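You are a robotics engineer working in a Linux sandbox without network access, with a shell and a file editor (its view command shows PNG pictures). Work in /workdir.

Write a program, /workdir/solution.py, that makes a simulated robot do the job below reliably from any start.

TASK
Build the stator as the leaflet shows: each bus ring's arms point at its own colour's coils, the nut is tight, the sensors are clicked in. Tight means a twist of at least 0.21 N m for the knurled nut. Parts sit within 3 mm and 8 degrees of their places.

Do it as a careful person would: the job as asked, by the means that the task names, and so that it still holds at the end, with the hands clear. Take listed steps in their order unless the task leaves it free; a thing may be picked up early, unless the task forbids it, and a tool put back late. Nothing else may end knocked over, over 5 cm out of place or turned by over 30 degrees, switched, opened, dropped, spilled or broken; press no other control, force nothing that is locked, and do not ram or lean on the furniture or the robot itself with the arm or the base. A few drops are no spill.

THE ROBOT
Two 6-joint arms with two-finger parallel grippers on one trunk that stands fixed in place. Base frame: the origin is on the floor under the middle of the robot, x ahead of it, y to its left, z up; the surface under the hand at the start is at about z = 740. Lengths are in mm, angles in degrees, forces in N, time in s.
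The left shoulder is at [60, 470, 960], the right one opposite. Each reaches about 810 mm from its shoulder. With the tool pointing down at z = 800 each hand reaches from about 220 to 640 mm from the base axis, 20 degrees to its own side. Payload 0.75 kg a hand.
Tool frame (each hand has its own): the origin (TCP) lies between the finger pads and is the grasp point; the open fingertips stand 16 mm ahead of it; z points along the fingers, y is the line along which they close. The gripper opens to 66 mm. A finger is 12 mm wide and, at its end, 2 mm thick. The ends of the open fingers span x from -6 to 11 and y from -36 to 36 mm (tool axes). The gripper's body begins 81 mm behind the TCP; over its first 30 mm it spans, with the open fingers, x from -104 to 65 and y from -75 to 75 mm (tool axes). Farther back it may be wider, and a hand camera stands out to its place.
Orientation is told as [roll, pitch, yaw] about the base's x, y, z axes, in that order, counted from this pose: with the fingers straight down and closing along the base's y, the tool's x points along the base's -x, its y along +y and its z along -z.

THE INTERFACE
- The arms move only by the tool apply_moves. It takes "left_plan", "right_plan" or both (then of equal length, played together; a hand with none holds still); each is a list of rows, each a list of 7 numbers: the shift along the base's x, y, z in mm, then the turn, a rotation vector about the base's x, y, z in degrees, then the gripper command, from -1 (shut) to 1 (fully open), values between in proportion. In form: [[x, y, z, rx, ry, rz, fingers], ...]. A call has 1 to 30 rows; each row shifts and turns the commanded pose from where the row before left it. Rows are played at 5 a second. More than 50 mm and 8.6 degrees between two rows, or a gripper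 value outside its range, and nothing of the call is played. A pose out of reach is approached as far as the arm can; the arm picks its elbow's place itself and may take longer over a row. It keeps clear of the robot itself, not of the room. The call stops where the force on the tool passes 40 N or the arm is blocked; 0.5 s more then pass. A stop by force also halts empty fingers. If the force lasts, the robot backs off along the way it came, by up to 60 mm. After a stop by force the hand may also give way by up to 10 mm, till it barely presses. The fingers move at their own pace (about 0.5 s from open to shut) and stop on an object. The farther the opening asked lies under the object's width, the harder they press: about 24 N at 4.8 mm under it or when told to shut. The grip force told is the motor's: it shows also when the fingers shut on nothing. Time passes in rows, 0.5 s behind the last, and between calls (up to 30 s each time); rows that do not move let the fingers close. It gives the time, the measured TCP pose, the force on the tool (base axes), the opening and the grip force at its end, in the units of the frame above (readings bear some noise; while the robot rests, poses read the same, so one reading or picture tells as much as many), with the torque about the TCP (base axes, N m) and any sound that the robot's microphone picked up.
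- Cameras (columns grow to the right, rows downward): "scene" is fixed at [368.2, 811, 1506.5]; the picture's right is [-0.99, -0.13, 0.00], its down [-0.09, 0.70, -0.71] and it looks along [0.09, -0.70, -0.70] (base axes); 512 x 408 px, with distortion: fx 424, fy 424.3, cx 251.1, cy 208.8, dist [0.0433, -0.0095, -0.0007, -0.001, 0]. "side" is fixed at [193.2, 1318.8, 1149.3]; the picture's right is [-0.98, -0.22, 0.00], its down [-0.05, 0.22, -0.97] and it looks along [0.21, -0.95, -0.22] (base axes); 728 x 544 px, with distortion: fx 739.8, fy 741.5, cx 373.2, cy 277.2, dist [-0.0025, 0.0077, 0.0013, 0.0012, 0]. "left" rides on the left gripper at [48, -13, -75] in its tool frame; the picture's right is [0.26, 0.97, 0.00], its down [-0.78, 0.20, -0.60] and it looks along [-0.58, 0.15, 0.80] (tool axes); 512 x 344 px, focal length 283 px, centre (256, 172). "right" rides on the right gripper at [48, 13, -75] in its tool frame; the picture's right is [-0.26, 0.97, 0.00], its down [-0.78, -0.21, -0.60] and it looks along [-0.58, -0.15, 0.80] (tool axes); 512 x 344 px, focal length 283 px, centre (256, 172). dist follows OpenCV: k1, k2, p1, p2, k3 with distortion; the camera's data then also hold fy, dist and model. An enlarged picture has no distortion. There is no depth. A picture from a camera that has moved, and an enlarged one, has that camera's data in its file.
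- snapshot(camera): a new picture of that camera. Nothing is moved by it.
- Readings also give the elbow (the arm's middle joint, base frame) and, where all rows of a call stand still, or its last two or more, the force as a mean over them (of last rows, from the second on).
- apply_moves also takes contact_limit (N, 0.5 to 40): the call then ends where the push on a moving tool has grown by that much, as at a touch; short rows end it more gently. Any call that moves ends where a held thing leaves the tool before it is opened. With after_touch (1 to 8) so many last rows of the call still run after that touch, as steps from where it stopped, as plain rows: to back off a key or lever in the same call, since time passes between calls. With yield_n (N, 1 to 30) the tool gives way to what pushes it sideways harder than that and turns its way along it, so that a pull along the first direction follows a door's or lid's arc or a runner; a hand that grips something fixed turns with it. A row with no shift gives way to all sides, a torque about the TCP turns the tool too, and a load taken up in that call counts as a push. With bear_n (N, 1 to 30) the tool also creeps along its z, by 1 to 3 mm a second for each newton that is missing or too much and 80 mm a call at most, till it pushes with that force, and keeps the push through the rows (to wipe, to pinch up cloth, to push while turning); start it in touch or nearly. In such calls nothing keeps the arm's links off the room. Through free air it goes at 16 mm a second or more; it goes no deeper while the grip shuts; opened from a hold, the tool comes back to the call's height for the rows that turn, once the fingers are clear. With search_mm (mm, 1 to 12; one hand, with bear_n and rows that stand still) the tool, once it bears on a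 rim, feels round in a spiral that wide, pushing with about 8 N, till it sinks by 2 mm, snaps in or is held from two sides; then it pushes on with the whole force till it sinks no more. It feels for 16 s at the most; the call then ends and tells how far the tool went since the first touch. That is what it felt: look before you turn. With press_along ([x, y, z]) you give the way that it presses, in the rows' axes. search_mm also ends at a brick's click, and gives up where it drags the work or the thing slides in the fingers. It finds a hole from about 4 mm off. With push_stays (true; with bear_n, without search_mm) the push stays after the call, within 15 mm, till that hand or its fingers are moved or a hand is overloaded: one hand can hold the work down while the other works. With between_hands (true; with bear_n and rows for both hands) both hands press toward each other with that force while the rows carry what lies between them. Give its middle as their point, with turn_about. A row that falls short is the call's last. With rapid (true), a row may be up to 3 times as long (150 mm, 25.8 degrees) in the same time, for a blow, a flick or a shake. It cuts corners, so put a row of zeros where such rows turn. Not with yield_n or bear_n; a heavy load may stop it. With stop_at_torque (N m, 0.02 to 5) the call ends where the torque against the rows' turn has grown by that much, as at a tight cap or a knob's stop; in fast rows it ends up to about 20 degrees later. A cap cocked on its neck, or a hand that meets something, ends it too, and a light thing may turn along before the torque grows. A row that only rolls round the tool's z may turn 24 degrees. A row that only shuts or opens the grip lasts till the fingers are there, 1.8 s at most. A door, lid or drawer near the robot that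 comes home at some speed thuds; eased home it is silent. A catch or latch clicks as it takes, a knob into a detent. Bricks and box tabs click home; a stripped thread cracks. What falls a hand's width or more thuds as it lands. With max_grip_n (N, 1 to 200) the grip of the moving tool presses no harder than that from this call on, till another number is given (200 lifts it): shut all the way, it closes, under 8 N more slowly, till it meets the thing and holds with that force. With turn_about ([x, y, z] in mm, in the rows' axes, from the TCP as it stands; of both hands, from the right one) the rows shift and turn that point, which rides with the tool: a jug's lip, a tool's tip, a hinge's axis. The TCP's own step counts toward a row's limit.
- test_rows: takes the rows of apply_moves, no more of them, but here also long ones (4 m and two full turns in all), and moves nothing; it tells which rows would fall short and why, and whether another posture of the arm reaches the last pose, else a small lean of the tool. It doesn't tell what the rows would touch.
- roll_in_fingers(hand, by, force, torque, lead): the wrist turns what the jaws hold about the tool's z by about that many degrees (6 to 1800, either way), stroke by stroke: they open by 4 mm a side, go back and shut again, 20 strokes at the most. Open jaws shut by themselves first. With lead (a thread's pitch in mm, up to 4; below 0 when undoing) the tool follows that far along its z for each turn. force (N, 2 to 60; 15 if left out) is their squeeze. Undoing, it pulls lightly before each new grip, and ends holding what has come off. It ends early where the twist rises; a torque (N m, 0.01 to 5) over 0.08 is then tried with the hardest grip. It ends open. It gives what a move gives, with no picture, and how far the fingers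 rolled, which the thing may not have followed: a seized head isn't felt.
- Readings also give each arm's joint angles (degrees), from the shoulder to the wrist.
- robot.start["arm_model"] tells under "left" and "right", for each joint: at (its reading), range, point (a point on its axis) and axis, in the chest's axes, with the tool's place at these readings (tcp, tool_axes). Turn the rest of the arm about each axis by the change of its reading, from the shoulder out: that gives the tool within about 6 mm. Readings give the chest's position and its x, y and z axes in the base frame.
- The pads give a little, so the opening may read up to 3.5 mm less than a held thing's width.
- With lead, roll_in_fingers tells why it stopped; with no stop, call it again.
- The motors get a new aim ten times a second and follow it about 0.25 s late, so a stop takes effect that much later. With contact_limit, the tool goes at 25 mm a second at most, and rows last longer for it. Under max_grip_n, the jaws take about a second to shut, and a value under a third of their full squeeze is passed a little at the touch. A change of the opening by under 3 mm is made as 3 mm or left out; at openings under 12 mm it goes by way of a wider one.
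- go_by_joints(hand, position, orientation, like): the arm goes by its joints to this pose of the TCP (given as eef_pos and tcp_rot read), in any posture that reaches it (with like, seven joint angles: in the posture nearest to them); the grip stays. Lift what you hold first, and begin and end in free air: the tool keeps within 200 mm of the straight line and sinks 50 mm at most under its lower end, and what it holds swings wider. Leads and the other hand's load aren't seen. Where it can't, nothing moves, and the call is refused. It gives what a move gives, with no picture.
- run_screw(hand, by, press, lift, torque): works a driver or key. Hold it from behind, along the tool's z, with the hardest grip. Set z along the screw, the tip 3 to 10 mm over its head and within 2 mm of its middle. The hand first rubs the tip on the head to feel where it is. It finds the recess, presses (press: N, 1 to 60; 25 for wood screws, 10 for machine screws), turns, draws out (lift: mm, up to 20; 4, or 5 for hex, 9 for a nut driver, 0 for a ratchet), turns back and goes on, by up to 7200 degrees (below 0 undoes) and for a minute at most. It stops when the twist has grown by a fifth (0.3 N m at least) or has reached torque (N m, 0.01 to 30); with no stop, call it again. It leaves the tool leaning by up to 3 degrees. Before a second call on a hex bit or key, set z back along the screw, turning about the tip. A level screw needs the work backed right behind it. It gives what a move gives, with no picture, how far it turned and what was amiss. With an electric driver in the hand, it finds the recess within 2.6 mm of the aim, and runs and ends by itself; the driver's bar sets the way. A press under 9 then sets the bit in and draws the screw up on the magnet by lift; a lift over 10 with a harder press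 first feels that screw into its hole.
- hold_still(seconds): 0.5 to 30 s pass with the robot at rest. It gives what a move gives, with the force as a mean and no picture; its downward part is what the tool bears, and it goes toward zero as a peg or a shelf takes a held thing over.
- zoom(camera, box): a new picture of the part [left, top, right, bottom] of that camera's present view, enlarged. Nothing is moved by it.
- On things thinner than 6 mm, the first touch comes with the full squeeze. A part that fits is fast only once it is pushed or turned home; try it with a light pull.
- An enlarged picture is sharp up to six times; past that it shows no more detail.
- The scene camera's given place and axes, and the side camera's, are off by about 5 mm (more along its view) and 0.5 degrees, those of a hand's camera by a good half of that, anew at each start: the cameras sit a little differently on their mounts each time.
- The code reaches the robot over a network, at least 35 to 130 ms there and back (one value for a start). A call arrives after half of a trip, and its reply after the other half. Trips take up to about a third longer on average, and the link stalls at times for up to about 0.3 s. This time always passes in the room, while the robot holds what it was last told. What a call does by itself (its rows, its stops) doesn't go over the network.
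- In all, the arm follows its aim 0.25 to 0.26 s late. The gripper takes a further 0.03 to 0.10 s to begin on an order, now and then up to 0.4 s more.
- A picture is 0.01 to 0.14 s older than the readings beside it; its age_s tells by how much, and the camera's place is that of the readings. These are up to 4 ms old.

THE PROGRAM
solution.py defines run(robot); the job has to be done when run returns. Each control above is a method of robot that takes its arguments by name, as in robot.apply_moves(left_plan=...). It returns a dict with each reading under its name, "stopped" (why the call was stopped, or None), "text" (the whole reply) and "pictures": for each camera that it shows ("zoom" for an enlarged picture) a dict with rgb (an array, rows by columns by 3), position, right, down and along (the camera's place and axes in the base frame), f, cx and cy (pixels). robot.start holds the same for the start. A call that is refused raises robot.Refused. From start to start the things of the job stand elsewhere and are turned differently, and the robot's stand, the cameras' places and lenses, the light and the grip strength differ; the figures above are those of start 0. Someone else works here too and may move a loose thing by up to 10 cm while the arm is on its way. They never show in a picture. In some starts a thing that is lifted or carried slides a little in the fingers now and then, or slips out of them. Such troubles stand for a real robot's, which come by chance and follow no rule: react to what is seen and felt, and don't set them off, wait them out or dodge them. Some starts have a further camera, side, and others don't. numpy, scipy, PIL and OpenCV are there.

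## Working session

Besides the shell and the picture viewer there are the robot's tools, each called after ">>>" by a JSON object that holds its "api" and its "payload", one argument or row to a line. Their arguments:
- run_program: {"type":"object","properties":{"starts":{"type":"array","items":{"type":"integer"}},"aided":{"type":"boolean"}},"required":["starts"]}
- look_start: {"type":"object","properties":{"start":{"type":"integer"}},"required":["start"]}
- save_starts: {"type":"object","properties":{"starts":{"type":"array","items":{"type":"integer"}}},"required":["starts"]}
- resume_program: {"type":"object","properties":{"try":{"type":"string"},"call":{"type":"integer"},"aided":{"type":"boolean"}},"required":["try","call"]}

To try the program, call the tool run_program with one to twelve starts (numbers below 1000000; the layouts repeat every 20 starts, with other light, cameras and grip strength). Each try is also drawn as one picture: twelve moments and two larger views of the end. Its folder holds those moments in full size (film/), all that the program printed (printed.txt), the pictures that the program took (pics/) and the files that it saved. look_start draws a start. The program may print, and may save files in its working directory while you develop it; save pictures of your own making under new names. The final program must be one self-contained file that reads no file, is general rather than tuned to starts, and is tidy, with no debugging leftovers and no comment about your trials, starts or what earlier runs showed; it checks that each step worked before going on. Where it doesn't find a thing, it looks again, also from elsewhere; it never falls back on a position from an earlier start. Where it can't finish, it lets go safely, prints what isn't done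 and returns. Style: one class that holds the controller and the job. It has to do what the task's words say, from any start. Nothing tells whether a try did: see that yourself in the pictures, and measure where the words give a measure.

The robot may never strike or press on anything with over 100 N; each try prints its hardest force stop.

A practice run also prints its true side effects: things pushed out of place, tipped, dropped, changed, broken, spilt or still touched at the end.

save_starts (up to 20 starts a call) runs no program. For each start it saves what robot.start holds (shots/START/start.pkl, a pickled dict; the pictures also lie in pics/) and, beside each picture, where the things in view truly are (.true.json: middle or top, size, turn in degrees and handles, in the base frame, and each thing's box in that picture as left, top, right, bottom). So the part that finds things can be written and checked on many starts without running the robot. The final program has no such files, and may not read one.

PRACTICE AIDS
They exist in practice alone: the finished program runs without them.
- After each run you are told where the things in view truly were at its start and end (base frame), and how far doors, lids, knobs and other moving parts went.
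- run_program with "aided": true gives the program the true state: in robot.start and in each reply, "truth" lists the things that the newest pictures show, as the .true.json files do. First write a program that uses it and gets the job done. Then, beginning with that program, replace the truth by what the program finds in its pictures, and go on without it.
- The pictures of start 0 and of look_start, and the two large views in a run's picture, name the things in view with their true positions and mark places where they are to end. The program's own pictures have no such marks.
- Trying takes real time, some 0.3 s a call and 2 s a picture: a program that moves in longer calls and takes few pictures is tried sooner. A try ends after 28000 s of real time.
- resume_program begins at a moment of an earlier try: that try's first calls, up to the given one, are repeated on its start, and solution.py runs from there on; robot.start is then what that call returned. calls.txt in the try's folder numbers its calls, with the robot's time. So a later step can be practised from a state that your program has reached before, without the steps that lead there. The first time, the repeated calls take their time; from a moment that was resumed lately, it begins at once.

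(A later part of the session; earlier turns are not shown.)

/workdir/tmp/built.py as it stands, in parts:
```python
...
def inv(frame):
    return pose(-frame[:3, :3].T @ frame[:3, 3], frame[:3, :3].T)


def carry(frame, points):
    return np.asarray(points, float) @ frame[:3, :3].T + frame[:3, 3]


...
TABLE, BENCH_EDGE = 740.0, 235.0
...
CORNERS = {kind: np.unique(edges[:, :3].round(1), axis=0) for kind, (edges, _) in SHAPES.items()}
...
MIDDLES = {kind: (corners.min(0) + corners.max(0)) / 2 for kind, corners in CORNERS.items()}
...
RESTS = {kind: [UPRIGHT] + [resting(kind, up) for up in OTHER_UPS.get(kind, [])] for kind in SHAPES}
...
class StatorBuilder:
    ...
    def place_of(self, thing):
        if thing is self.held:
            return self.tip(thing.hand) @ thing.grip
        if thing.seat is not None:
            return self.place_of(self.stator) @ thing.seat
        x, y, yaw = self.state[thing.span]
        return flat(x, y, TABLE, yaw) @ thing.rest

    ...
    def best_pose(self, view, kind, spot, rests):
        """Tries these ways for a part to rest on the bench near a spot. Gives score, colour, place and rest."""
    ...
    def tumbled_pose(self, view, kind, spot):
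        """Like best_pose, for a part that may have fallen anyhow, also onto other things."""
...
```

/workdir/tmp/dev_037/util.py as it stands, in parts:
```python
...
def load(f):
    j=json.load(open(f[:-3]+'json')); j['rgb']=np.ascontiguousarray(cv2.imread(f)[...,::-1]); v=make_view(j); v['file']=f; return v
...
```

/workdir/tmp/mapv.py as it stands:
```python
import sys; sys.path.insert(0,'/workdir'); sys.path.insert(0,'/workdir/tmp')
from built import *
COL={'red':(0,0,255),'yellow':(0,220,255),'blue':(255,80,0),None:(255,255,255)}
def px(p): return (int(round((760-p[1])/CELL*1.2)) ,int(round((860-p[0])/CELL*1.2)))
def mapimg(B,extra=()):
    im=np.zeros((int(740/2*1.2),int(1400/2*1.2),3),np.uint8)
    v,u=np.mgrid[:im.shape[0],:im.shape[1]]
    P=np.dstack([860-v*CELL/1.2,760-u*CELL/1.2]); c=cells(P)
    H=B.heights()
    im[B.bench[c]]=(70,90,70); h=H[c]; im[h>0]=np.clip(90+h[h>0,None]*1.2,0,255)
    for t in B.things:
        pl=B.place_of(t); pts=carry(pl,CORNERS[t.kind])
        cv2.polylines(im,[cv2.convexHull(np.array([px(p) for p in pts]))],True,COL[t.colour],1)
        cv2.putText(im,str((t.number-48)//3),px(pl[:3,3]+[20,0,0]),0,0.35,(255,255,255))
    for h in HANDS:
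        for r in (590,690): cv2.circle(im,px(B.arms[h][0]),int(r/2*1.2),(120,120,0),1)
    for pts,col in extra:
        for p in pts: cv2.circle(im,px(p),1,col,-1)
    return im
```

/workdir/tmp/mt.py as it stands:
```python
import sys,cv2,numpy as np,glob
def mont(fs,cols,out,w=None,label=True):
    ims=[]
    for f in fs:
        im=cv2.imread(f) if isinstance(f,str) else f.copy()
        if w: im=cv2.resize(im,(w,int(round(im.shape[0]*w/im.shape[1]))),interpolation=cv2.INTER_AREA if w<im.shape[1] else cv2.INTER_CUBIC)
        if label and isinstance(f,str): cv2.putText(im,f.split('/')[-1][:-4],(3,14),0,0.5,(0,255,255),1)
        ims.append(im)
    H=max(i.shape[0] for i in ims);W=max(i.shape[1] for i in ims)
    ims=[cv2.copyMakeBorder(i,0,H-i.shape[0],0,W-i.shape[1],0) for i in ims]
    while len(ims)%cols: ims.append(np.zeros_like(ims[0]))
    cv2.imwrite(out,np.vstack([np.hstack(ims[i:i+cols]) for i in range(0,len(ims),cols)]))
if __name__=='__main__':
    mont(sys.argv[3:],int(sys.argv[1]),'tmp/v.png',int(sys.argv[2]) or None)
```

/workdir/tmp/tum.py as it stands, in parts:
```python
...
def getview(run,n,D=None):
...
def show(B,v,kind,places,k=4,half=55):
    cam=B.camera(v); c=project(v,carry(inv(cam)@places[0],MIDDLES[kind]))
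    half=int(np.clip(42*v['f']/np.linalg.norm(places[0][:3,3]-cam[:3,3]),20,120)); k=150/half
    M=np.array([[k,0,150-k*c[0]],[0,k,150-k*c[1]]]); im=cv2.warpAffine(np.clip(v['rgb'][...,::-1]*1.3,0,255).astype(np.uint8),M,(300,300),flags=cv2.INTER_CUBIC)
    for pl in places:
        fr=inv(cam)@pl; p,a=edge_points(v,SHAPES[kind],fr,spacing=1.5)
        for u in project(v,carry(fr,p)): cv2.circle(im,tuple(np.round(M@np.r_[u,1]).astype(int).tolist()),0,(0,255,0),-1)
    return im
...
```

View /workdir/tmp/v.png

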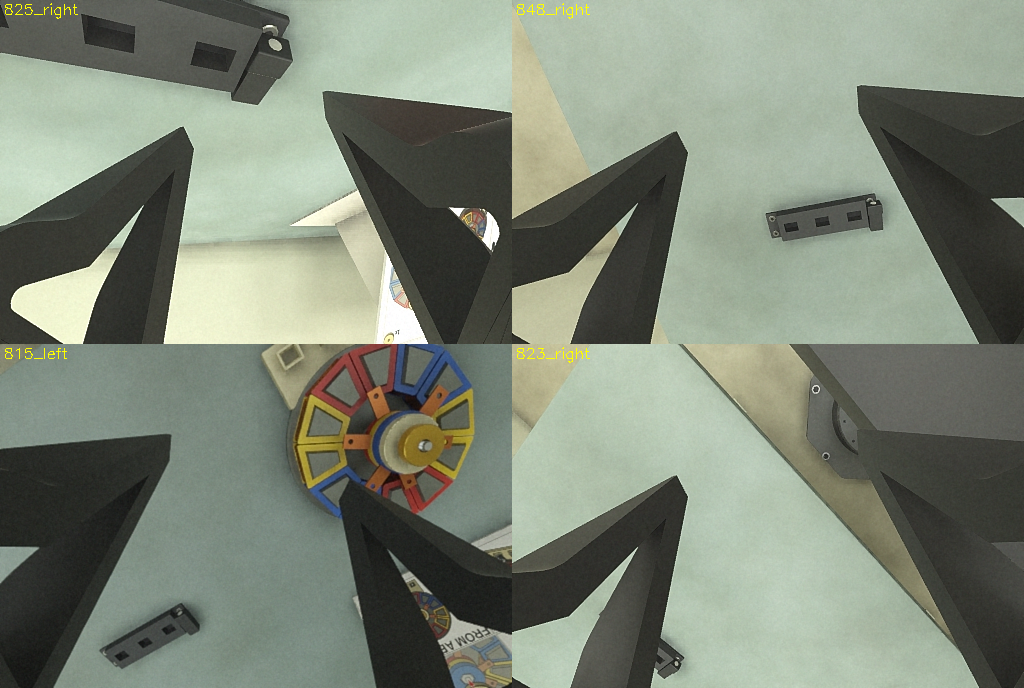

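```bash
cd /workdir; python3 - <<'E'
import json,glob
for s in range(20):
    d=json.load(open(f'shots/{s}/pics/000_scene.true.json'))
    if s==13: print(type(d), str(d)[:600])
E
cat dev/models.py | sed -n 1,128p
```

```text
<class 'dict'> {'time_s': 0.0, 'things': [{'name': 'stator back iron', 'centre': [465.0, 240.0, 789.0], 'size': [184.0, 220.0, 98.0], 'yaw': -88.0, 'tilt': 0, 'foot_top_z': [740.0, 837.0], 'box': [212, 189, 292, 243]}, {'name': 'red coil', 'centre': [467.0, 380.0, 752.0], 'size': [44.0, 42.0, 24.0], 'yaw': -167.0, 'tilt': 0, 'foot_top_z': [740.0, 764.0], 'box': [224, 242, 240, 261]}, {'name': 'red coil', 'centre': [502.0, 6.0, 752.0], 'size': [44.0, 42.0, 24.0], 'yaw': -20.0, 'tilt': 0, 'foot_top_z': [740.0, 764.0], 'box': [254, 157, 270, 172]}, {'name': 'yellow coil', 'centre': [396.0, 387.0, 752.0], 'size'
from vis import *  # dev

# ---- The parts and the fingers

TABLE, BENCH_EDGE = 740.0, 235.0
DOWN = np.diag([-1.0, 1.0, -1.0])
COIL_RADIUS, DISC_TOP, TOOTH_TOP, BOSS_TOP, HEX_TOP, STUD_TOP = 63.5, 13.8, 41.8, 43.0, 69.5, 97.8
SOCKET_RADIUS, SOCKET_PITCH, SOCKET_TOP, SOCKET_FLOOR = 112.0, 40.0, 24.0, 12.8


def trapezoid(x0, x1, half0, half1):
    return np.array([[x0, -half0], [x1, -half1], [x1, half1], [x0, half0]], float)


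def prism(polygon, z0, z1, **options):
    return loft((polygon, z0), (polygon, z1), **options)


def stator_shape():
    """The back iron, standing on z = 0, with its sensor tab along +x."""
    tooth, post = trapezoid(48.6, 78.35, 6.0, 14.0), ngon(11.55, 6, 30)
    tooth = loft((tooth, DISC_TOP), (tooth, 38.8), (inset(tooth, 1.45), TOOTH_TOP))
    tab = prism(rect(72, 127.8, -59.8, 59.8), 1.8, 12.8)
    parts = [moved(flat(0, 0, 0, 15 + 30 * k), tooth) for k in range(12)]
    parts += [loft((ngon(92, 72), 3.8), (ngon(92, 72), 11.9), (ngon(90, 72), DISC_TOP)),
              loft((ngon(15.9), DISC_TOP), (ngon(15.9), 40.8), (ngon(14), BOSS_TOP)),
              loft((post, BOSS_TOP), (post, 66.3), (inset(post, 1.4), HEX_TOP)),
              loft((ngon(3.95, 24), HEX_TOP), (ngon(3.95, 24), STUD_TOP - 1), (ngon(3, 24), STUD_TOP), skip=(0, 1)),
              (tab[0][np.maximum(tab[0][:, 0], tab[0][:, 3]) > 100], tab[1])]
    socket = join(prism(rect(-8.3, 8.3, -10.3, 10.3), 13.3, SOCKET_TOP), rim(rect(-6.3, 6.3, -8.3, 8.3), SOCKET_TOP))
    return join(*parts, *[moved(flat(SOCKET_RADIUS, k * SOCKET_PITCH, 0), socket) for k in (-1, 0, 1)])


def ring_shape():
    arm = join(prism(rect(25, 50, -6, 6), 3.25, 5.7), rim(ngon(2.3, 12) + [44, 0], 5.7))
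    return join(prism(ngon(26, 48), 0, 9), rim(ngon(11.85, 6, 30), 9), arm, moved(flat(0, 0, 0, 180), arm))


def holder_shape():
    pockets = [rim(rect(k - 7.7, k + 7.7, -5.7, 5.7), 13.5) for k in (-36, 0, 36)]
    screws = [rim(ngon(3.7, 16) + [x, y], 4) for x in (-57, 57) for y in (-10, 10)]
    return join(prism(rect(-50, 50, -17, 17), 3, 13.5, skip=(0,)), prism(rect(-64, 64, -17, 17), 0, 3),
                *pockets, *screws)


COIL_OUTLINE, COIL_HOLE = trapezoid(-21, 21, 10.7, 22), trapezoid(-15.4, 15.4, 6.3, 14.55)
SHAPES = {
    "stator": stator_shape(),
    "coil": join(prism(COIL_OUTLINE, 22, 24), prism(COIL_OUTLINE, 0, 2), rim(COIL_HOLE, 24),
                 moved(pose(turn=(180, 0, 0)), rim(COIL_HOLE, 0)),
                 prism(inset(COIL_OUTLINE, 1), 2, 22, skip=(0, 1))),
    "ring": ring_shape(),
    "washer": join(prism(ngon(24, 48), 0, 8.1), rim(ngon(4.5, 24), 8.1)),
    "nut": join(prism(ngon(16.05, 48), 5, 14), prism(ngon(10), 0, 5, skip=(1,)), rim(ngon(4.5, 24), 14)),
    "sensor": join(prism(rect(-5, 5, -7, 7), 0, 22), prism(rect(-5.7, 5.7, -7.9, 7.9), 22, 33.9),
                   rim(ngon(2.9, 16), 33.9)),
    "holder": holder_shape(),
}

CORNERS = {kind: np.unique(edges[:, :3].round(1), axis=0) for kind, (edges, _) in SHAPES.items()}
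CORES = dict(CORNERS, ring=CORNERS["ring"][np.hypot(*CORNERS["ring"][:, :2].T) < 27])
MIDDLES = {kind: (corners.min(0) + corners.max(0)) / 2 for kind, corners in CORNERS.items()}


def apart(kind, first, second):
    """How far two poses of a part differ, its symmetries aside."""
    return np.linalg.norm(carry(first, CORNERS[kind])[:, None] - carry(second, CORNERS[kind]), axis=2).min(1).max()


def leaning(kind, up):
    """The pose of a part with its middle at the origin and this direction of its own pointing up."""
    axis = unit(np.cross(up, (0, 0, 1)) + [0, 1e-6, 0])
    return pose(turn=axis * np.degrees(np.arccos(unit(up)[2]))) @ pose(-MIDDLES[kind])


def resting(kind, up):
    lean = leaning(kind, up)
    return raised(lean, -carry(lean, CORNERS[kind])[:, 2].min())


def directions(count):
    """So many directions, spread evenly."""
    heights = np.linspace(1, -1, count)
    angles = np.pi * (3 - np.sqrt(5)) * np.arange(count)
    return np.c_[np.sqrt(1 - heights ** 2)[:, None] * np.c_[np.cos(angles), np.sin(angles)], heights]


# The faces on which a part can lie, the usual ones first, and the ways it may lean after a fall.
UPRIGHT, POCKET = np.eye(4), pose((0, 0, 3))
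OTHER_UPS = {"coil": [(0.26, -0.966, 0), (-1, 0, 0), (1, 0, 0)], "washer": [(1, 0, 0)], "nut": [(1, 0, 0), (0, 0, -1)],
             "sensor": [(-1, 0, 0.035), (0, 1, 0.04)]}
RESTS = {kind: [UPRIGHT] + [resting(kind, up) for up in OTHER_UPS.get(kind, [])] for kind in SHAPES}
USUAL_RESTS = {kind: rests if kind == "sensor" else rests[:1] for kind, rests in RESTS.items()}
SPHERE, MERIDIAN = directions(110), np.c_[ngon(1, 24)[:13, 1], np.zeros(13), ngon(1, 24)[:13, 0]]
LEANS = {kind: [leaning(kind, up) for up in ups] for kind, ups in (
    ("coil", SPHERE[SPHERE[:, 2] > -0.05]), ("ring", SPHERE[SPHERE[:, 2] > 0.6]), ("washer", MERIDIAN[:7]),
    ("nut", MERIDIAN), ("sensor", SPHERE[SPHERE[:, 0] > -0.05]))}
STATOR_PIECES = {"pale": [CORNERS["stator"][(CORNERS["stator"][:, 0] > 93) & (CORNERS["stator"][:, 2] < 13)]],
                 "dark": [CORNERS["stator"][np.hypot(*CORNERS["stator"][:, :2].T) < 93]]
                 + [np.array([*product((103, 121), (y - 11, y + 11), (13, SOCKET_TOP))]) for y in (-40, 0, 40)]}
RING_ARMS = np.array([*product((*range(-48, -28, 4), *range(32, 52, 4)), (-3.5, 3.5), [5.7])])
SENSOR_DOT = np.c_[np.vstack([ngon(1.2, 4), ngon(4.7, 8)]), np.full(12, 33.9)]
PERIODS = {"stator": 360, "coil": 360, "ring": 180, "washer": 15, "nut": 15, "sensor": 180, "holder": 180}
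LOOKS = {"coil": (("red", "yellow", "blue"), 150, 2600), "ring": (("red", "yellow", "blue"), 700, 3200),
         "washer": (("pale",), 600, 2800), "nut": (("yellow",), 250, 1500),
         "sensor": (("dark",), 110, 1500), "holder": (("dark",), 1500, 8500)}

TIP = pose((2.9, 0, 17.8))


def finger_outline(opening):
    """The edges of both fingertips that stand against the background, about the middle between the tips."""
    rows = []
    for side in (-1, 1):
        inner = side * (opening / 2 + 0.4)
        near, far = np.array([5.2, inner, 0]), np.array([-5.2, inner, 0])
        outer = near + [0, side * 0.45, 0]
        rows += [np.r_[near, far], np.r_[far, far + [-2.9, 0, -20]],
                 np.r_[outer + [0.4, side * 0.8, -2], outer + [4.3, side * 7.8, -20]]]
    return np.c_[rows, np.tile([1.0, 0, 0, 1, 0, 0, 0], (6, 1))], []


def finger_hulls(opening):
    """Corner points of convex pieces that cover both fingers."""
    blade = [[5.2, 0, 0], [-5.2, 0, 0], [5.2, 0.9, 0], [-5.2, 0.9, 0],
             [17.2, 0, -55], [-13.4, 0, -55], [17.2, 22.4, -55], [-13.4, 22.4, -55], [-16, 0, -75], [-16, 22, -75]]
    root = [[x, y, z] for x, z in ((15, -55), (22.5, -62), (24, -70), (10, -80), (-14, -78)) for y in (2, 27)]
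    return [(np.array(piece) + [0, opening / 2, 0]) * [1, side, 1] for piece in (blade, root) for side in (-1, 1)]
```

```bash
cd /workdir; python3 - <<'E'
import json,glob,numpy as np
for s in range(20):
    T={}
    for cam in ('scene','side'):
        try: d=json.load(open(f'shots/{s}/pics/000_{cam}.true.json'))
        except: continue
        for t in d['things']:
            if 'sensor' in t['name'] or 'holder' in t['name']: T[(t['name'],tuple(t['centre']))]=t
    H=[t for t in T.values() if 'holder' in t['name']]
    out=[]
    for t in T.values():
        if 'holder' in t['name']: continue
        if H:
            h=H[0]; a=np.radians(h['yaw']); d=np.array(t['centre'][:2])-h['centre'][:2]
            rel=(round(d[0]*np.cos(a)+d[1]*np.sin(a)),round(-d[0]*np.sin(a)+d[1]*np.cos(a)))
        else: rel=None
        out.append((rel,t['foot_top_z'],t['tilt']))
    print(s,H and (H[0]['centre'],H[0]['yaw']),out)
E
```

```text
0 [] []
1 [] []
2 [] []
3 [] []
4 [] []
5 [] []
6 [] []
7 [] []
8 [] []
9 [] []
10 [] []
11 [] []
12 [] []
13 [] []
14 [] []
15 [] []
16 [] []
17 [] []
18 [] []
19 [] []
```

```bash
cd /workdir; python3 - <<'E'
import json,glob,numpy as np
for s in (13,17,7):
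    d=json.load(open(f'shots/{s}/pics/000_scene.true.json'))
    print(s,[(t['name'],t['centre'],t['tilt']) for t in d['things'] if 'coil' not in t['name']], [k for k in d])
E
sed -n 1,145p dev/plan.py
```

```text
13 [('stator back iron', [465.0, 240.0, 789.0], 0), ('red bus ring', [577.0, 509.0, 744.0], 0), ('yellow bus ring', [587.0, 687.0, 744.0], 0), ('blue bus ring', [585.0, 384.0, 744.0], 0)] ['time_s', 'things']
17 [('stator back iron', [462.0, 235.0, 789.0], 0), ('red bus ring', [583.0, 489.0, 744.0], 0), ('yellow bus ring', [610.0, 623.0, 744.0], 0), ('blue bus ring', [594.0, 385.0, 744.0], 0)] ['time_s', 'things']
7 [('stator back iron', [466.0, 79.0, 789.0], 0), ('red bus ring', [607.0, 347.0, 744.0], 0), ('yellow bus ring', [552.0, 540.0, 744.0], 0), ('blue bus ring', [560.0, 240.0, 744.0], 0)] ['time_s', 'things']
from see import *  # dev

# ---- The leaflet's steps, the grasps, and the ways between

PARK = {"left": (330, 520, 980), "right": (330, -520, 980)}
HARD_MARGIN, SOFT_MARGIN = np.array([3, 0.8, 3, 5, 3, 4]), np.array([10, 6, 14, 25, 15, 15])
PLATFORM = np.float32(135 * (MAP_POINTS[..., 0] < 182))
STROKE, THREAD, TIGHT = 158.0, 8.5, 0.31
LOOK_BACK = pose((0, 0, -45))
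RADII = {kind: np.hypot(*corners[:, :2].T).max() for kind, corners in CORNERS.items()} | {"sensor": 19.0}
SPOTS = MAP_POINTS[::10, ::10]
DETOUR = 1.6
CARRY_STEP, BOWS = 22.0, np.vstack([np.zeros(2), ngon(40, 8), ngon(85, 8)])
STATOR_CIRCLES = np.array([[0, 0, 92], [103, -35, 35], [103, 35, 35]])


def coil_seats(*angles):
    return [flat(0, 0, DISC_TOP, angle) @ pose((COIL_RADIUS, 0, 0)) for angle in angles]


STEPS = [("coil", "red", coil_seats(-15, 15, 165, 195)),
         ("coil", "yellow", coil_seats(45, 75, 225, 255)),
         ("coil", "blue", coil_seats(105, 135, 285, 315)),
         ("ring", "red", [flat(0, 0, BOSS_TOP, 0)]),
         ("ring", "yellow", [flat(0, 0, BOSS_TOP + 9, 60)]),
         ("ring", "blue", [flat(0, 0, BOSS_TOP + 18, 120)]),
         ("washer", None, [flat(0, 0, BOSS_TOP + 27)]),
         ("nut", None, [flat(0, 0, BOSS_TOP + 35)]),
         ("sensor", None, [flat(SOCKET_RADIUS, k * SOCKET_PITCH, SOCKET_FLOOR, 0) for k in (-1, 0, 1)])]
NEEDED = {("stator", None): 1} | {(kind, colour): len(seats) for kind, colour, seats in STEPS}
ENTRIES = {"coil": TOOTH_TOP, "ring": HEX_TOP, "washer": STUD_TOP, "nut": STUD_TOP, "sensor": SOCKET_TOP}


def headings(*angles):
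    return [rot((0, 0, angle))[:, 0] for angle in angles]


def askew(*angles):
    """Lines across a lying sensor that are so far off square."""
    return [line for angle in angles for line in (rot((angle, 0, 0))[:, 1], rot((0, angle, 0))[:, 0])]


# Ways to pinch a part: its point between the pads, the lines to close along, its width, how far the tips may
# pass that point, and how much worse than the best way this is. A rough pinch only serves to fetch a part nearer.
ROUGH = 1.5
PINCHES = {
    "coil": [((0, 0, 12), headings(0), 42, 3, 0.0), ((0, 0, 12), headings(90), 44, 1, 0.6),
             ((0, 0, 12), [(0, 0, 1)], 24, 6, 0.3)],
    "ring": [((0, 0, 4.5), headings(90), 52, 3, 0.0), ((0, 0, 4.5), headings(48, 69, 111, 132), 52, 3, 0.2)],
    "washer": [((0, 0, 4), headings(*range(0, 180, 30)), 48, 2.5, 0.0)],
    "nut": [((0, 0, 9.5), headings(*range(0, 180, 30)), 32, 5, 0.0)],
    "sensor": [((0, 0, 27), headings(90), 15.8, 4, 0.0), ((0, 0, 27), headings(0), 11.4, 4, 0.1),
               ((0, 0, 17), [(0, 0, 1)], 33.9, 4, 0.4), ((0, 0, 17), askew(-18, 18), 26, 4, ROUGH),
               ((0, 0, 17), askew(-72, -36, 36, 72), 37, 4, ROUGH + 0.5), ((0, 0, 4), askew(0), 14, 2, ROUGH)],
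}
NARROWEST = {kind: 0.68 * min(pinch[2] for pinch in pinches) for kind, pinches in PINCHES.items()}


def grasps_of(kind):
    """Fingertip poses in a part's frame that suit one of its rests, with room to spare and for cramped places."""
    grasps = []
    for (spare, floor, extra), rest, pinch in product(((14, 1.5, 0), (8, 4.5, 0.9)), RESTS[kind], PINCHES[kind]):
        middle, lines, width, depth, cost = pinch
        up, height, rough = rest[2, :3], carry(rest, middle)[2], cost >= ROUGH
        slant = 0.1 if rough else 0.35
        for line, flip, tilt in product(np.array(lines, float), (1, -1), range(-50, 51, 10)):
            if abs(line @ up) < slant and not (rough and rest is UPRIGHT):
                along = rot(flip * line * tilt) @ unit(line * (line @ up) - up)
                axes = np.c_[np.cross(flip * line, along), flip * line, along]
                lowest = 5.2 * abs(axes[:, 0] @ up) + (width + spare) / 2 * abs(line @ up)
                lift = max(floor + lowest - height - depth * along @ up, 0)
                aside = TIP[0, 3] if kind == "nut" else 0
                grasps.append(SimpleNamespace(
                    pose=pose(middle + lift * up, axes) @ pose((aside, 0, depth)), width=width,
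                    opening=min(width + spare, 66), cost=cost + extra, slant=slant, rough=rough,
                    plain=not (rough or extra), final=along[2] < -0.9999 and cost < 0.3))
    return grasps


GRASPS = {kind: grasps_of(kind) for kind in PINCHES}
BODY = np.array([*product(np.linspace(-107, 62, 9), np.linspace(-75, 75, 7), [-99]),
                 *product([-138, -60, 62], np.linspace(-60, 60, 5), [-129, -170]),
                 *product([35, 62], [-30, 0, 30], [-86]), *product([-45, 45], [-45, 0, 45], [-215])])


def finger_points(opening):
    return np.array([[x, side * (opening / 2 + y), -back]
                     for back in (0, 6, 13, 21, 30, 41, 55, 75) for side in (-1, 1)
                     for x in (-5.2 - 0.15 * back, 0, 5.2 + 0.22 * back) for y in (0, 0.9 + 0.39 * back)])


def grown(image, by):
    size = 2 * int(round(by / CELL)) + 1
    return cv2.dilate(image.astype(np.float32), cv2.getStructuringElement(cv2.MORPH_ELLIPSE, (size, size)))


def raise_heights(heights, kind, place):
    """Enters a thing into a map of heights over the bench."""
    corners = carry(place, CORNERS[kind])
    window = tuple(slice(index.min(), index.max() + 1) for index in cells(corners))
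    for planes in moved(place, SHAPES[kind])[1]:
        rise = np.where(np.abs(planes[:, 2]) < 1e-6, 1e-6, planes[:, 2])
        limits = (planes[:, 3] + 0.5 - MAP_POINTS[window] @ planes[:, :2].T) / rise
        top, bottom = limits[..., rise > 0].min(-1), limits[..., rise < 0].max(-1)
        heights[window] = np.maximum(heights[window], np.where(top > bottom, top - TABLE, 0))


def clearance(heights, tips, points):
    """For each fingertip pose, how far these points of the hand stay above the height map."""
    result = np.empty(len(tips))
    for k in range(0, len(tips), 2000):
        spots = points @ tips[k:k + 2000, :3, :3].transpose(0, 2, 1) + tips[k:k + 2000, None, :3, 3]
        result[k:k + 2000] = (spots[..., 2] - TABLE - heights[cells(spots)]).min(1)
    return result


def low_way(tips, bow, heights, open_mat, points, margin):
    """Bends a straight way sideways and lays it low over what is there. Gives the harm of a fall, and the poses."""
    tips, share = tips.copy(), np.linspace(0, 1, len(tips))[:, None]
    tips[:, :2, 3] += 4 * share * (1 - share) * bow
    tips[1:-1, 2, 3] = tips[[0, -1], 2, 3].min()
    needed = tips[:, 2, 3] + np.maximum(margin - clearance(heights, tips, points), 0)
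    steps = np.r_[0, np.linalg.norm(np.diff(tips[:, :2, 3], axis=0), axis=1)]
    between = np.abs(np.subtract.outer(np.cumsum(steps), np.cumsum(steps)))
    tips[:, 2, 3] = (needed - 1.2 * np.maximum(between - CARRY_STEP, 0)).max(1)
    return steps @ (((tips[:, 2, 3] - TABLE) / 40) ** 2 + np.where(open_mat[cells(tips[:, :3, 3])], 1, 7)), tips


def evenly(tips, joints):
    """The joint angles along a way, taken at an even pace."""
    rows = np.array([row_between(a, b) for a, b in zip(tips, tips[1:])]).reshape(-1, 2, 3)
    progress = np.r_[0, np.cumsum((np.linalg.norm(rows, axis=2) / [CARRY_STEP, 7.5]).max(1))]
    stops = np.linspace(0, progress[-1], int(progress[-1]) + 2)[1:]
    return list(np.array([np.interp(stops, progress, angles) for angles in joints.T]).T)


def cheapest(hops):
    return min(hops, key=lambda hop: hop.cost)


def to_segments(points, start, shifts):
    """The distance of each point from each straight way that begins at start."""
    away = points[:, None] - start
    share = ((away * shifts).sum(-1) / np.maximum((shifts ** 2).sum(-1), 1e-9)).clip(0, 1)
    return np.linalg.norm(away - share[..., None] * shifts, axis=-1)
```

```bash
cd /workdir; grep -n "HOP sensor" -A3 runs/037_start117/out.txt | cut -c1-170 | head -50; grep -n "sensor" runs/037_start113/out.txt | head -20 | cut -c1-170; cat tmp/tum.py | head -40
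```

```text
486: 818.4 HOP sensor#24 [ 576. -176.  745.] right cost 4.48 grasp 82 33.9 47.9 tilt 2 -> (array([ 575., -228.,  745.]), 'up 0.0')
487- 850.1     sight 87 sensor#24 0.63 107 [-4.6 -9.2  4.6 -2.1  2.1 -0.4] 60
488- 850.1     discover 87 [ 553. -168.] sensor dark 0.42
489- 850.1   view 87 right tip [ 564.2 -171.4  791.1] seen 1 missing []
--
493: 850.1 HOP sensor#17 [ 503. -243.  745.] right cost 2.14 grasp 52 15.8 29.8 tilt 30 -> (array([380.,   0., 740.]), 'up 1.0')
494- 878.4     sight 88 sensor#17 0.68 111 [-0.7 -0.1 -2.6 -1.1 -1.4 -0.5] 13
495- 878.4   view 88 right tip [ 507.5 -292.2  782.8] seen 1 missing []
496- 878.4     discover 88 [ 505. -259.] sensor dark 0.56 sensor dark 0.56 tumbled [ 503. -242.  745.] up [1.  0.1 0.1]
--
502: 901.3 HOP sensor#17 [382.   1. 740.] left cost 0.00 grasp 16 15.8 29.8 tilt 0 -> ('seat', array([112., -40.,  13.]))
503- 911.7     discover 90 [ 556. -170.] sensor dark 0.82
504- 911.7   view 90 left tip [379.   -0.1 808.9] seen 2 missing []
505- 916.4     shut left sensor#17 15.8 14.9 [ 1.8 -0.6 -1.1 -0.1  0.5  0.2]
--
517: 928.6 HOP sensor#28 [ 576. -172.  745.] right cost 4.65 grasp 69 33.9 47.9 tilt 20 -> (array([ 568., -235.,  745.]), 'up 0.0')
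518- 957.8     pocket 93 -36 1.00 {'dark': 1.0}
519- 957.8     pocket 93 0 0.95 {'dark': 0.99}
520- 957.8     pocket 93 36 0.46 {'mat': 1.0}
--
548:1011.4 HOP sensor#13 [651. -86. 745.] right cost 8.52 grasp 199 37 51 tilt 40 -> (array([ 615., -228.,  745.]), 'up 0.0')
549-1033.5     sight 104 sensor#13 0.78 93 [ 1.1 -0.3  0.5  0.  -0.6 -0.1] 4
550-1033.5   view 104 right tip [624.7 -80.5 780.1] seen 1 missing [('sensor', None)]
551-1037.0     shut right sensor#13 37 35.3 [-0.2 -0.4 -0.9 -0.1  0.1 -0.2]
--
573:1065.4 HOP sensor#31 [ 621. -231.  741.] left cost inf grasp 0 15.8 29.8 tilt 138 -> ('seat', array([112.,   0.,  13.]))
574-1072.3     discover 111 [ 597. -215.] sensor dark 0.77
575-1072.3   view 111 right tip [ 581.  -207.1  792.2] seen 1 missing [('sensor', None)]
576-1072.3     discover 111 [ 606. -222.] sensor dark 0.77
--
606:1118.9 HOP sensor#34 [ 620. -232.  745.] right cost 2.18 grasp 52 15.8 29.8 tilt 30 -> (array([380.,   0., 740.]), 'up 1.0')
607-1139.2     sight 122 sensor#34 0.63 112 [ 0.1 -1.   1.2 -0.2 -1.3 -0.2] 8
608-1139.2     discover 122 [ 551. -173.] sensor dark 0.45
609-1139.2     sight 122 sensor#39 0.73 81 [-2.2  0.9 -0.2 -0.1 -0.8  0.3] 17
--
617:1157.6 HOP sensor#34 [382.   0. 740.] left cost 0.00 grasp 16 15.8 29.8 tilt 0 -> ('seat', array([112.,   0.,  13.]))
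618-1166.9     sight 124 sensor#34 0.98 84 [ 1.4 -1.7  0.5 -0.5  0.5  2. ] 3
619-1166.9     discover 124 [ 558. -171.] sensor dark 0.83
620-1166.9   view 124 left tip [380.5  -0.1 806.8] seen 2 missing []
--
633:1184.4 HOP sensor#40 [ 577. -173.  745.] right cost 4.51 grasp 70 33.9 47.9 tilt 10 -> (array([ 568., -235.,  745.]), 'up 0.0')
634-1200.4     pocket 127 -36 1.00 {'dark': 1.0}
635-1200.4     pocket 127 0 1.00 {'dark': 1.0}
636-1200.4     pocket 127 36 0.49 {'mat': 1.0}
--
726:1419.5 HOP sensor#48 [ 573. -171.  745.] right cost 4.87 grasp 68 33.9 47.9 tilt 30 -> (array([ 575., -228.,  745.]), 'up 0.0')
727-1436.2     pocket 169 -36 0.98 {'dark': 1.0}
728-1436.2     pocket 169 0 0.82 {'mat': 1.0}
729-1436.2     pocket 169 36 0.43 {'mat': 1.0}
--
14:  26.9     discover 1 [614. -99.] sensor dark 0.90
15:  26.9   view 1 left tip [302.2  43.8 936.7] seen 9 missing [('stator', None), ('coil', 'red'), ('coil', 'yellow'), ('coil', 'blue'), ('ring', 'red'), ('ring', 'yellow
21:  26.9   view 2 left tip [422.8 261.1 941.8] seen 7 missing [('coil', 'red'), ('coil', 'blue'), ('ring', 'yellow'), ('ring', 'blue'), ('washer', None), ('sensor', None
26:  26.9     discover 3 [ 543. -178.] sensor dark 0.32
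27:  26.9   view 3 left tip [303.8  46.  938.8] seen 9 missing [('coil', 'red'), ('coil', 'blue'), ('ring', 'yellow'), ('ring', 'blue'), ('sensor', None)]
31:  26.9   view 4 left tip [531.5 344.8 938.4] seen 8 missing [('coil', 'blue'), ('ring', 'yellow'), ('sensor', None)]
34:  26.9   view 5 right tip [ 422.8 -270.1  948.2] seen 3 missing [('coil', 'blue'), ('ring', 'yellow'), ('sensor', None)]
35:  26.9     discover 6 [ 545. -185.] sensor dark 0.36
36:  26.9   view 6 right tip [ 302.3 -242.1  941.2] seen 2 missing [('coil', 'blue'), ('ring', 'yellow'), ('sensor', None)]
37:  26.9   view 7 right tip [ 462.2 -582.6  951.5] seen 0 missing [('coil', 'blue'), ('ring', 'yellow'), ('sensor', None)]
38:  26.9   view 8 right tip [ 420.4 -270.1  938.6] seen 0 missing [('coil', 'blue'), ('ring', 'yellow'), ('sensor', None)]
41:  47.2     discover 9 [324. 576.] sensor dark 0.04 sensor dark 0.29 tumbled [343. 568. 747.] up [ 1.   0.1 -0. ]
42:  47.2     discover 9 [320. 559.] sensor dark -0.03 sensor dark 0.29 tumbled [344. 568. 747.] up [1.  0.3 0. ]
43:  47.2     discover 9 [434. 586.] sensor dark 0.06 sensor dark 0.09 tumbled [444. 605. 751.] up [ 0.5  0.9 -0. ]
44:  47.2   view 9 left tip [312.  538.8 939.4] seen 7 missing [('sensor', None)]
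45:  56.9     discover 10 [396. 390.] sensor dark -0.03 sensor dark 0.24 tumbled [394. 375. 764.] up [ 0.8  0.2 -0.5]
46:  56.9     discover 10 [467. 378.] sensor dark -0.16 sensor dark 0.09 tumbled [469. 370. 747.] up [0.8 0.4 0.4]
47:  56.9   view 10 left tip [354.7 299.4 941.6] seen 7 missing [('sensor', None)]
48:  64.8     discover 11 [481. 471.] sensor dark 0.09 sensor dark 0.26 tumbled [472. 486. 745.] up [1.  0.1 0.3]
49:  64.8     discover 11 [465. 377.] sensor dark -0.07 sensor dark 0.13 tumbled [470. 379. 773.] up [ 0.3 -0.5 -0.8]
from mapv import *
import glob,json,time
from mt import mont
def picfile(run,n):
    return sorted((f for f in glob.glob(f'runs/{run}/pics/*.png') if not f.split('/')[-1].startswith('000')),key=lambda f:int(f.split('/')[-1].split('_')[0]))[n-1]
def getview(run,n,D=None):
    D=D or pickle.load(open(f'runs/{run}/log.pkl','rb'))
    e=[e for e in D['log'] if e['what']=='view' and e['n']==n][0]
    B=revive(run,min(D['moments']))
    f=picfile(run,n); j=json.load(open(f[:-3]+'json')); j['rgb']=np.ascontiguousarray(cv2.imread(f)[...,::-1]); v=make_view(j)
    v.update(hand=e['hand'],opening=e['opening'],seen=[],n=n,joints=B.joints[e['hand']])
    for hull in finger_hulls(v['opening']): v['free'][silhouette(v,carry(inv(e['mount']),hull),4)]=0
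    v['paint']=paint(v,e['mat']); B.camera=lambda view,errors=None:e['camera']; B.reply={'clock':0}
    B.things=[];B.held=None
    for k,c,p,seen,seat,held in e['things']:
        if held: continue
        t=B.add_thing(k,c,p,None)
        if k=='stator': B.stator=t
        if seat: t.seat=inv(B.place_of(B.stator))@p
    return B,v
def show(B,v,kind,places,k=4,half=55):
    cam=B.camera(v); c=project(v,carry(inv(cam)@places[0],MIDDLES[kind]))
    half=int(np.clip(42*v['f']/np.linalg.norm(places[0][:3,3]-cam[:3,3]),20,120)); k=150/half
    M=np.array([[k,0,150-k*c[0]],[0,k,150-k*c[1]]]); im=cv2.warpAffine(np.clip(v['rgb'][...,::-1]*1.3,0,255).astype(np.uint8),M,(300,300),flags=cv2.INTER_CUBIC)
    for pl in places:
        fr=inv(cam)@pl; p,a=edge_points(v,SHAPES[kind],fr,spacing=1.5)
        for u in project(v,carry(fr,p)): cv2.circle(im,tuple(np.round(M@np.r_[u,1]).astype(int).tolist()),0,(0,255,0),-1)
    return im
if __name__=='__main__':
    ims=[]
    for run,n,kind,spot in [('024_start38',48,'coil',(396,609)),('024_start38',50,'coil',(394,608)),('024_start38',109,'coil',(396,611)),('024_start38',110,'coil',(398,617)),
                       ('024_start33',101,'sensor',(550,-184)),('024_start33',102,'sensor',(548,-183)),('024_start33',101,'sensor',(561,-53)),('024_start33',90,'sensor',(637,-112))]:
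        B,v=getview(run,n); spot=np.r_[spot,750.]
        t0=time.time(); a=B.best_pose(v,kind,spot,RESTS[kind]); b=B.tumbled_pose(v,kind,spot)
        print(run,n,'usual %.2f tumbled %.2f'%(a[0],b[0]),b[1],carry(b[2],MIDDLES[kind]),'up',b[2][2,:3].round(2).tolist(),'low %.1f'%(carry(b[2],CORNERS[kind])[:,2].min()-TABLE),'%.1fs'%(time.time()-t0))
        ims.append(show(B,v,kind,[b[2]]))
    mont(ims,4,'tmp/v.png')
```

```bash
cd /workdir; cat > tmp/fl.py <<'E'
from tum import *
ims=[]
for run,n,spot in [('037_start113',134,(590,-48)),('037_start117',87,(576,-174)),('037_start117',93,(576,-174)),('037_start117',127,(576,-174)),('037_start117',169,(576,-174)),('037_start117',90,(576,-174))]:
    B,v=getview(run,n); spot=np.r_[spot,747.]
    H=[t for t in B.things if t.kind=='holder']
    a=B.best_pose(v,'sensor',spot,RESTS['sensor']); b=B.tumbled_pose(v,'sensor',spot)
    for r in (a,b):
        print(run,n,'%.2f'%r[0],carry(r[2],MIDDLES['sensor']).round(1),'up',r[2][2,:3].round(2).tolist(),'low %.1f'%(carry(r[2],CORNERS['sensor'])[:,2].min()-TABLE), H and carry(inv(B.place_of(H[0]))@r[2],MIDDLES['sensor']).round(1), H and (inv(B.place_of(H[0]))@r[2])[:3,2].round(2))
    ims.append(show(B,v,'sensor',[a[2]])); ims.append(show(B,v,'sensor',[b[2]]))
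mont(ims,4,'tmp/v.png')
E
python3 tmp/fl.py
```

```text
037_start113 134 0.06 [574.6 -51.1 745.6] up [-1.0, 0.0, 0.03] low 0.0 [ 60.  -19.6   5.6] [-0.1 -1.   0. ]
037_start113 134 0.42 [559.2 -51.2 749.2] up [0.9, 0.42, 0.11] low 0.0 [59.8 -4.3  9.2] [-0.   1.   0.1]
037_start117 87 0.17 [ 566.  -166.7  745.6] up [-1.0, 0.0, 0.03] low 0.0 [-64.1  -3.3   5.6] [-0.1 -1.   0. ]
037_start117 87 0.32 [ 567.6 -160.9  772.4] up [0.29, 0.08, -0.95] low 14.0 [-58.3  -5.   32.4] [-0.3  0.1 -0.9]
037_start117 93 0.12 [ 566.9 -164.1  745.6] up [-1.0, 0.0, 0.03] low 0.0 [-61.2  -4.5   5.6] [-0.2 -1.   0. ]
037_start117 93 0.13 [ 557.2 -167.9  758.5] up [0.77, -0.53, -0.35] low 4.0 [-64.9   5.2  18.5] [ 0.4  0.8 -0.3]
037_start117 127 0.15 [ 566.5 -165.6  745.6] up [-1.0, 0.0, 0.03] low 0.0 [-62.3  -4.1   5.6] [-0.2 -1.   0. ]
037_start117 127 0.18 [ 567.4 -169.4  762.3] up [0.2, -0.54, -0.82] low 3.1 [-66.2  -5.   22.3] [ 0.5 -0.2 -0.8]
037_start117 169 0.08 [ 567.1 -165.1  745.6] up [-1.0, 0.0, 0.03] low 0.0 [-62.4  -4.6   5.6] [-0.2 -1.   0. ]
037_start117 169 0.20 [ 555.8 -178.3  750.2] up [0.72, 0.69, 0.1] low 0.0 [-75.6   6.8  10.2] [-0.2 -1.   0.1]
037_start117 90 0.82 [ 558.8 -170.1  745.6] up [-1.0, 0.0, 0.03] low 0.0 [-67.5   4.    5.6] [0.1 1.  0. ]
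037_start117 90 0.63 [ 542.7 -154.6  757.5] up [0.55, -0.83, 0.09] low 7.5 [-51.9  19.9  17.5] [0.2 1.  0.1]
```

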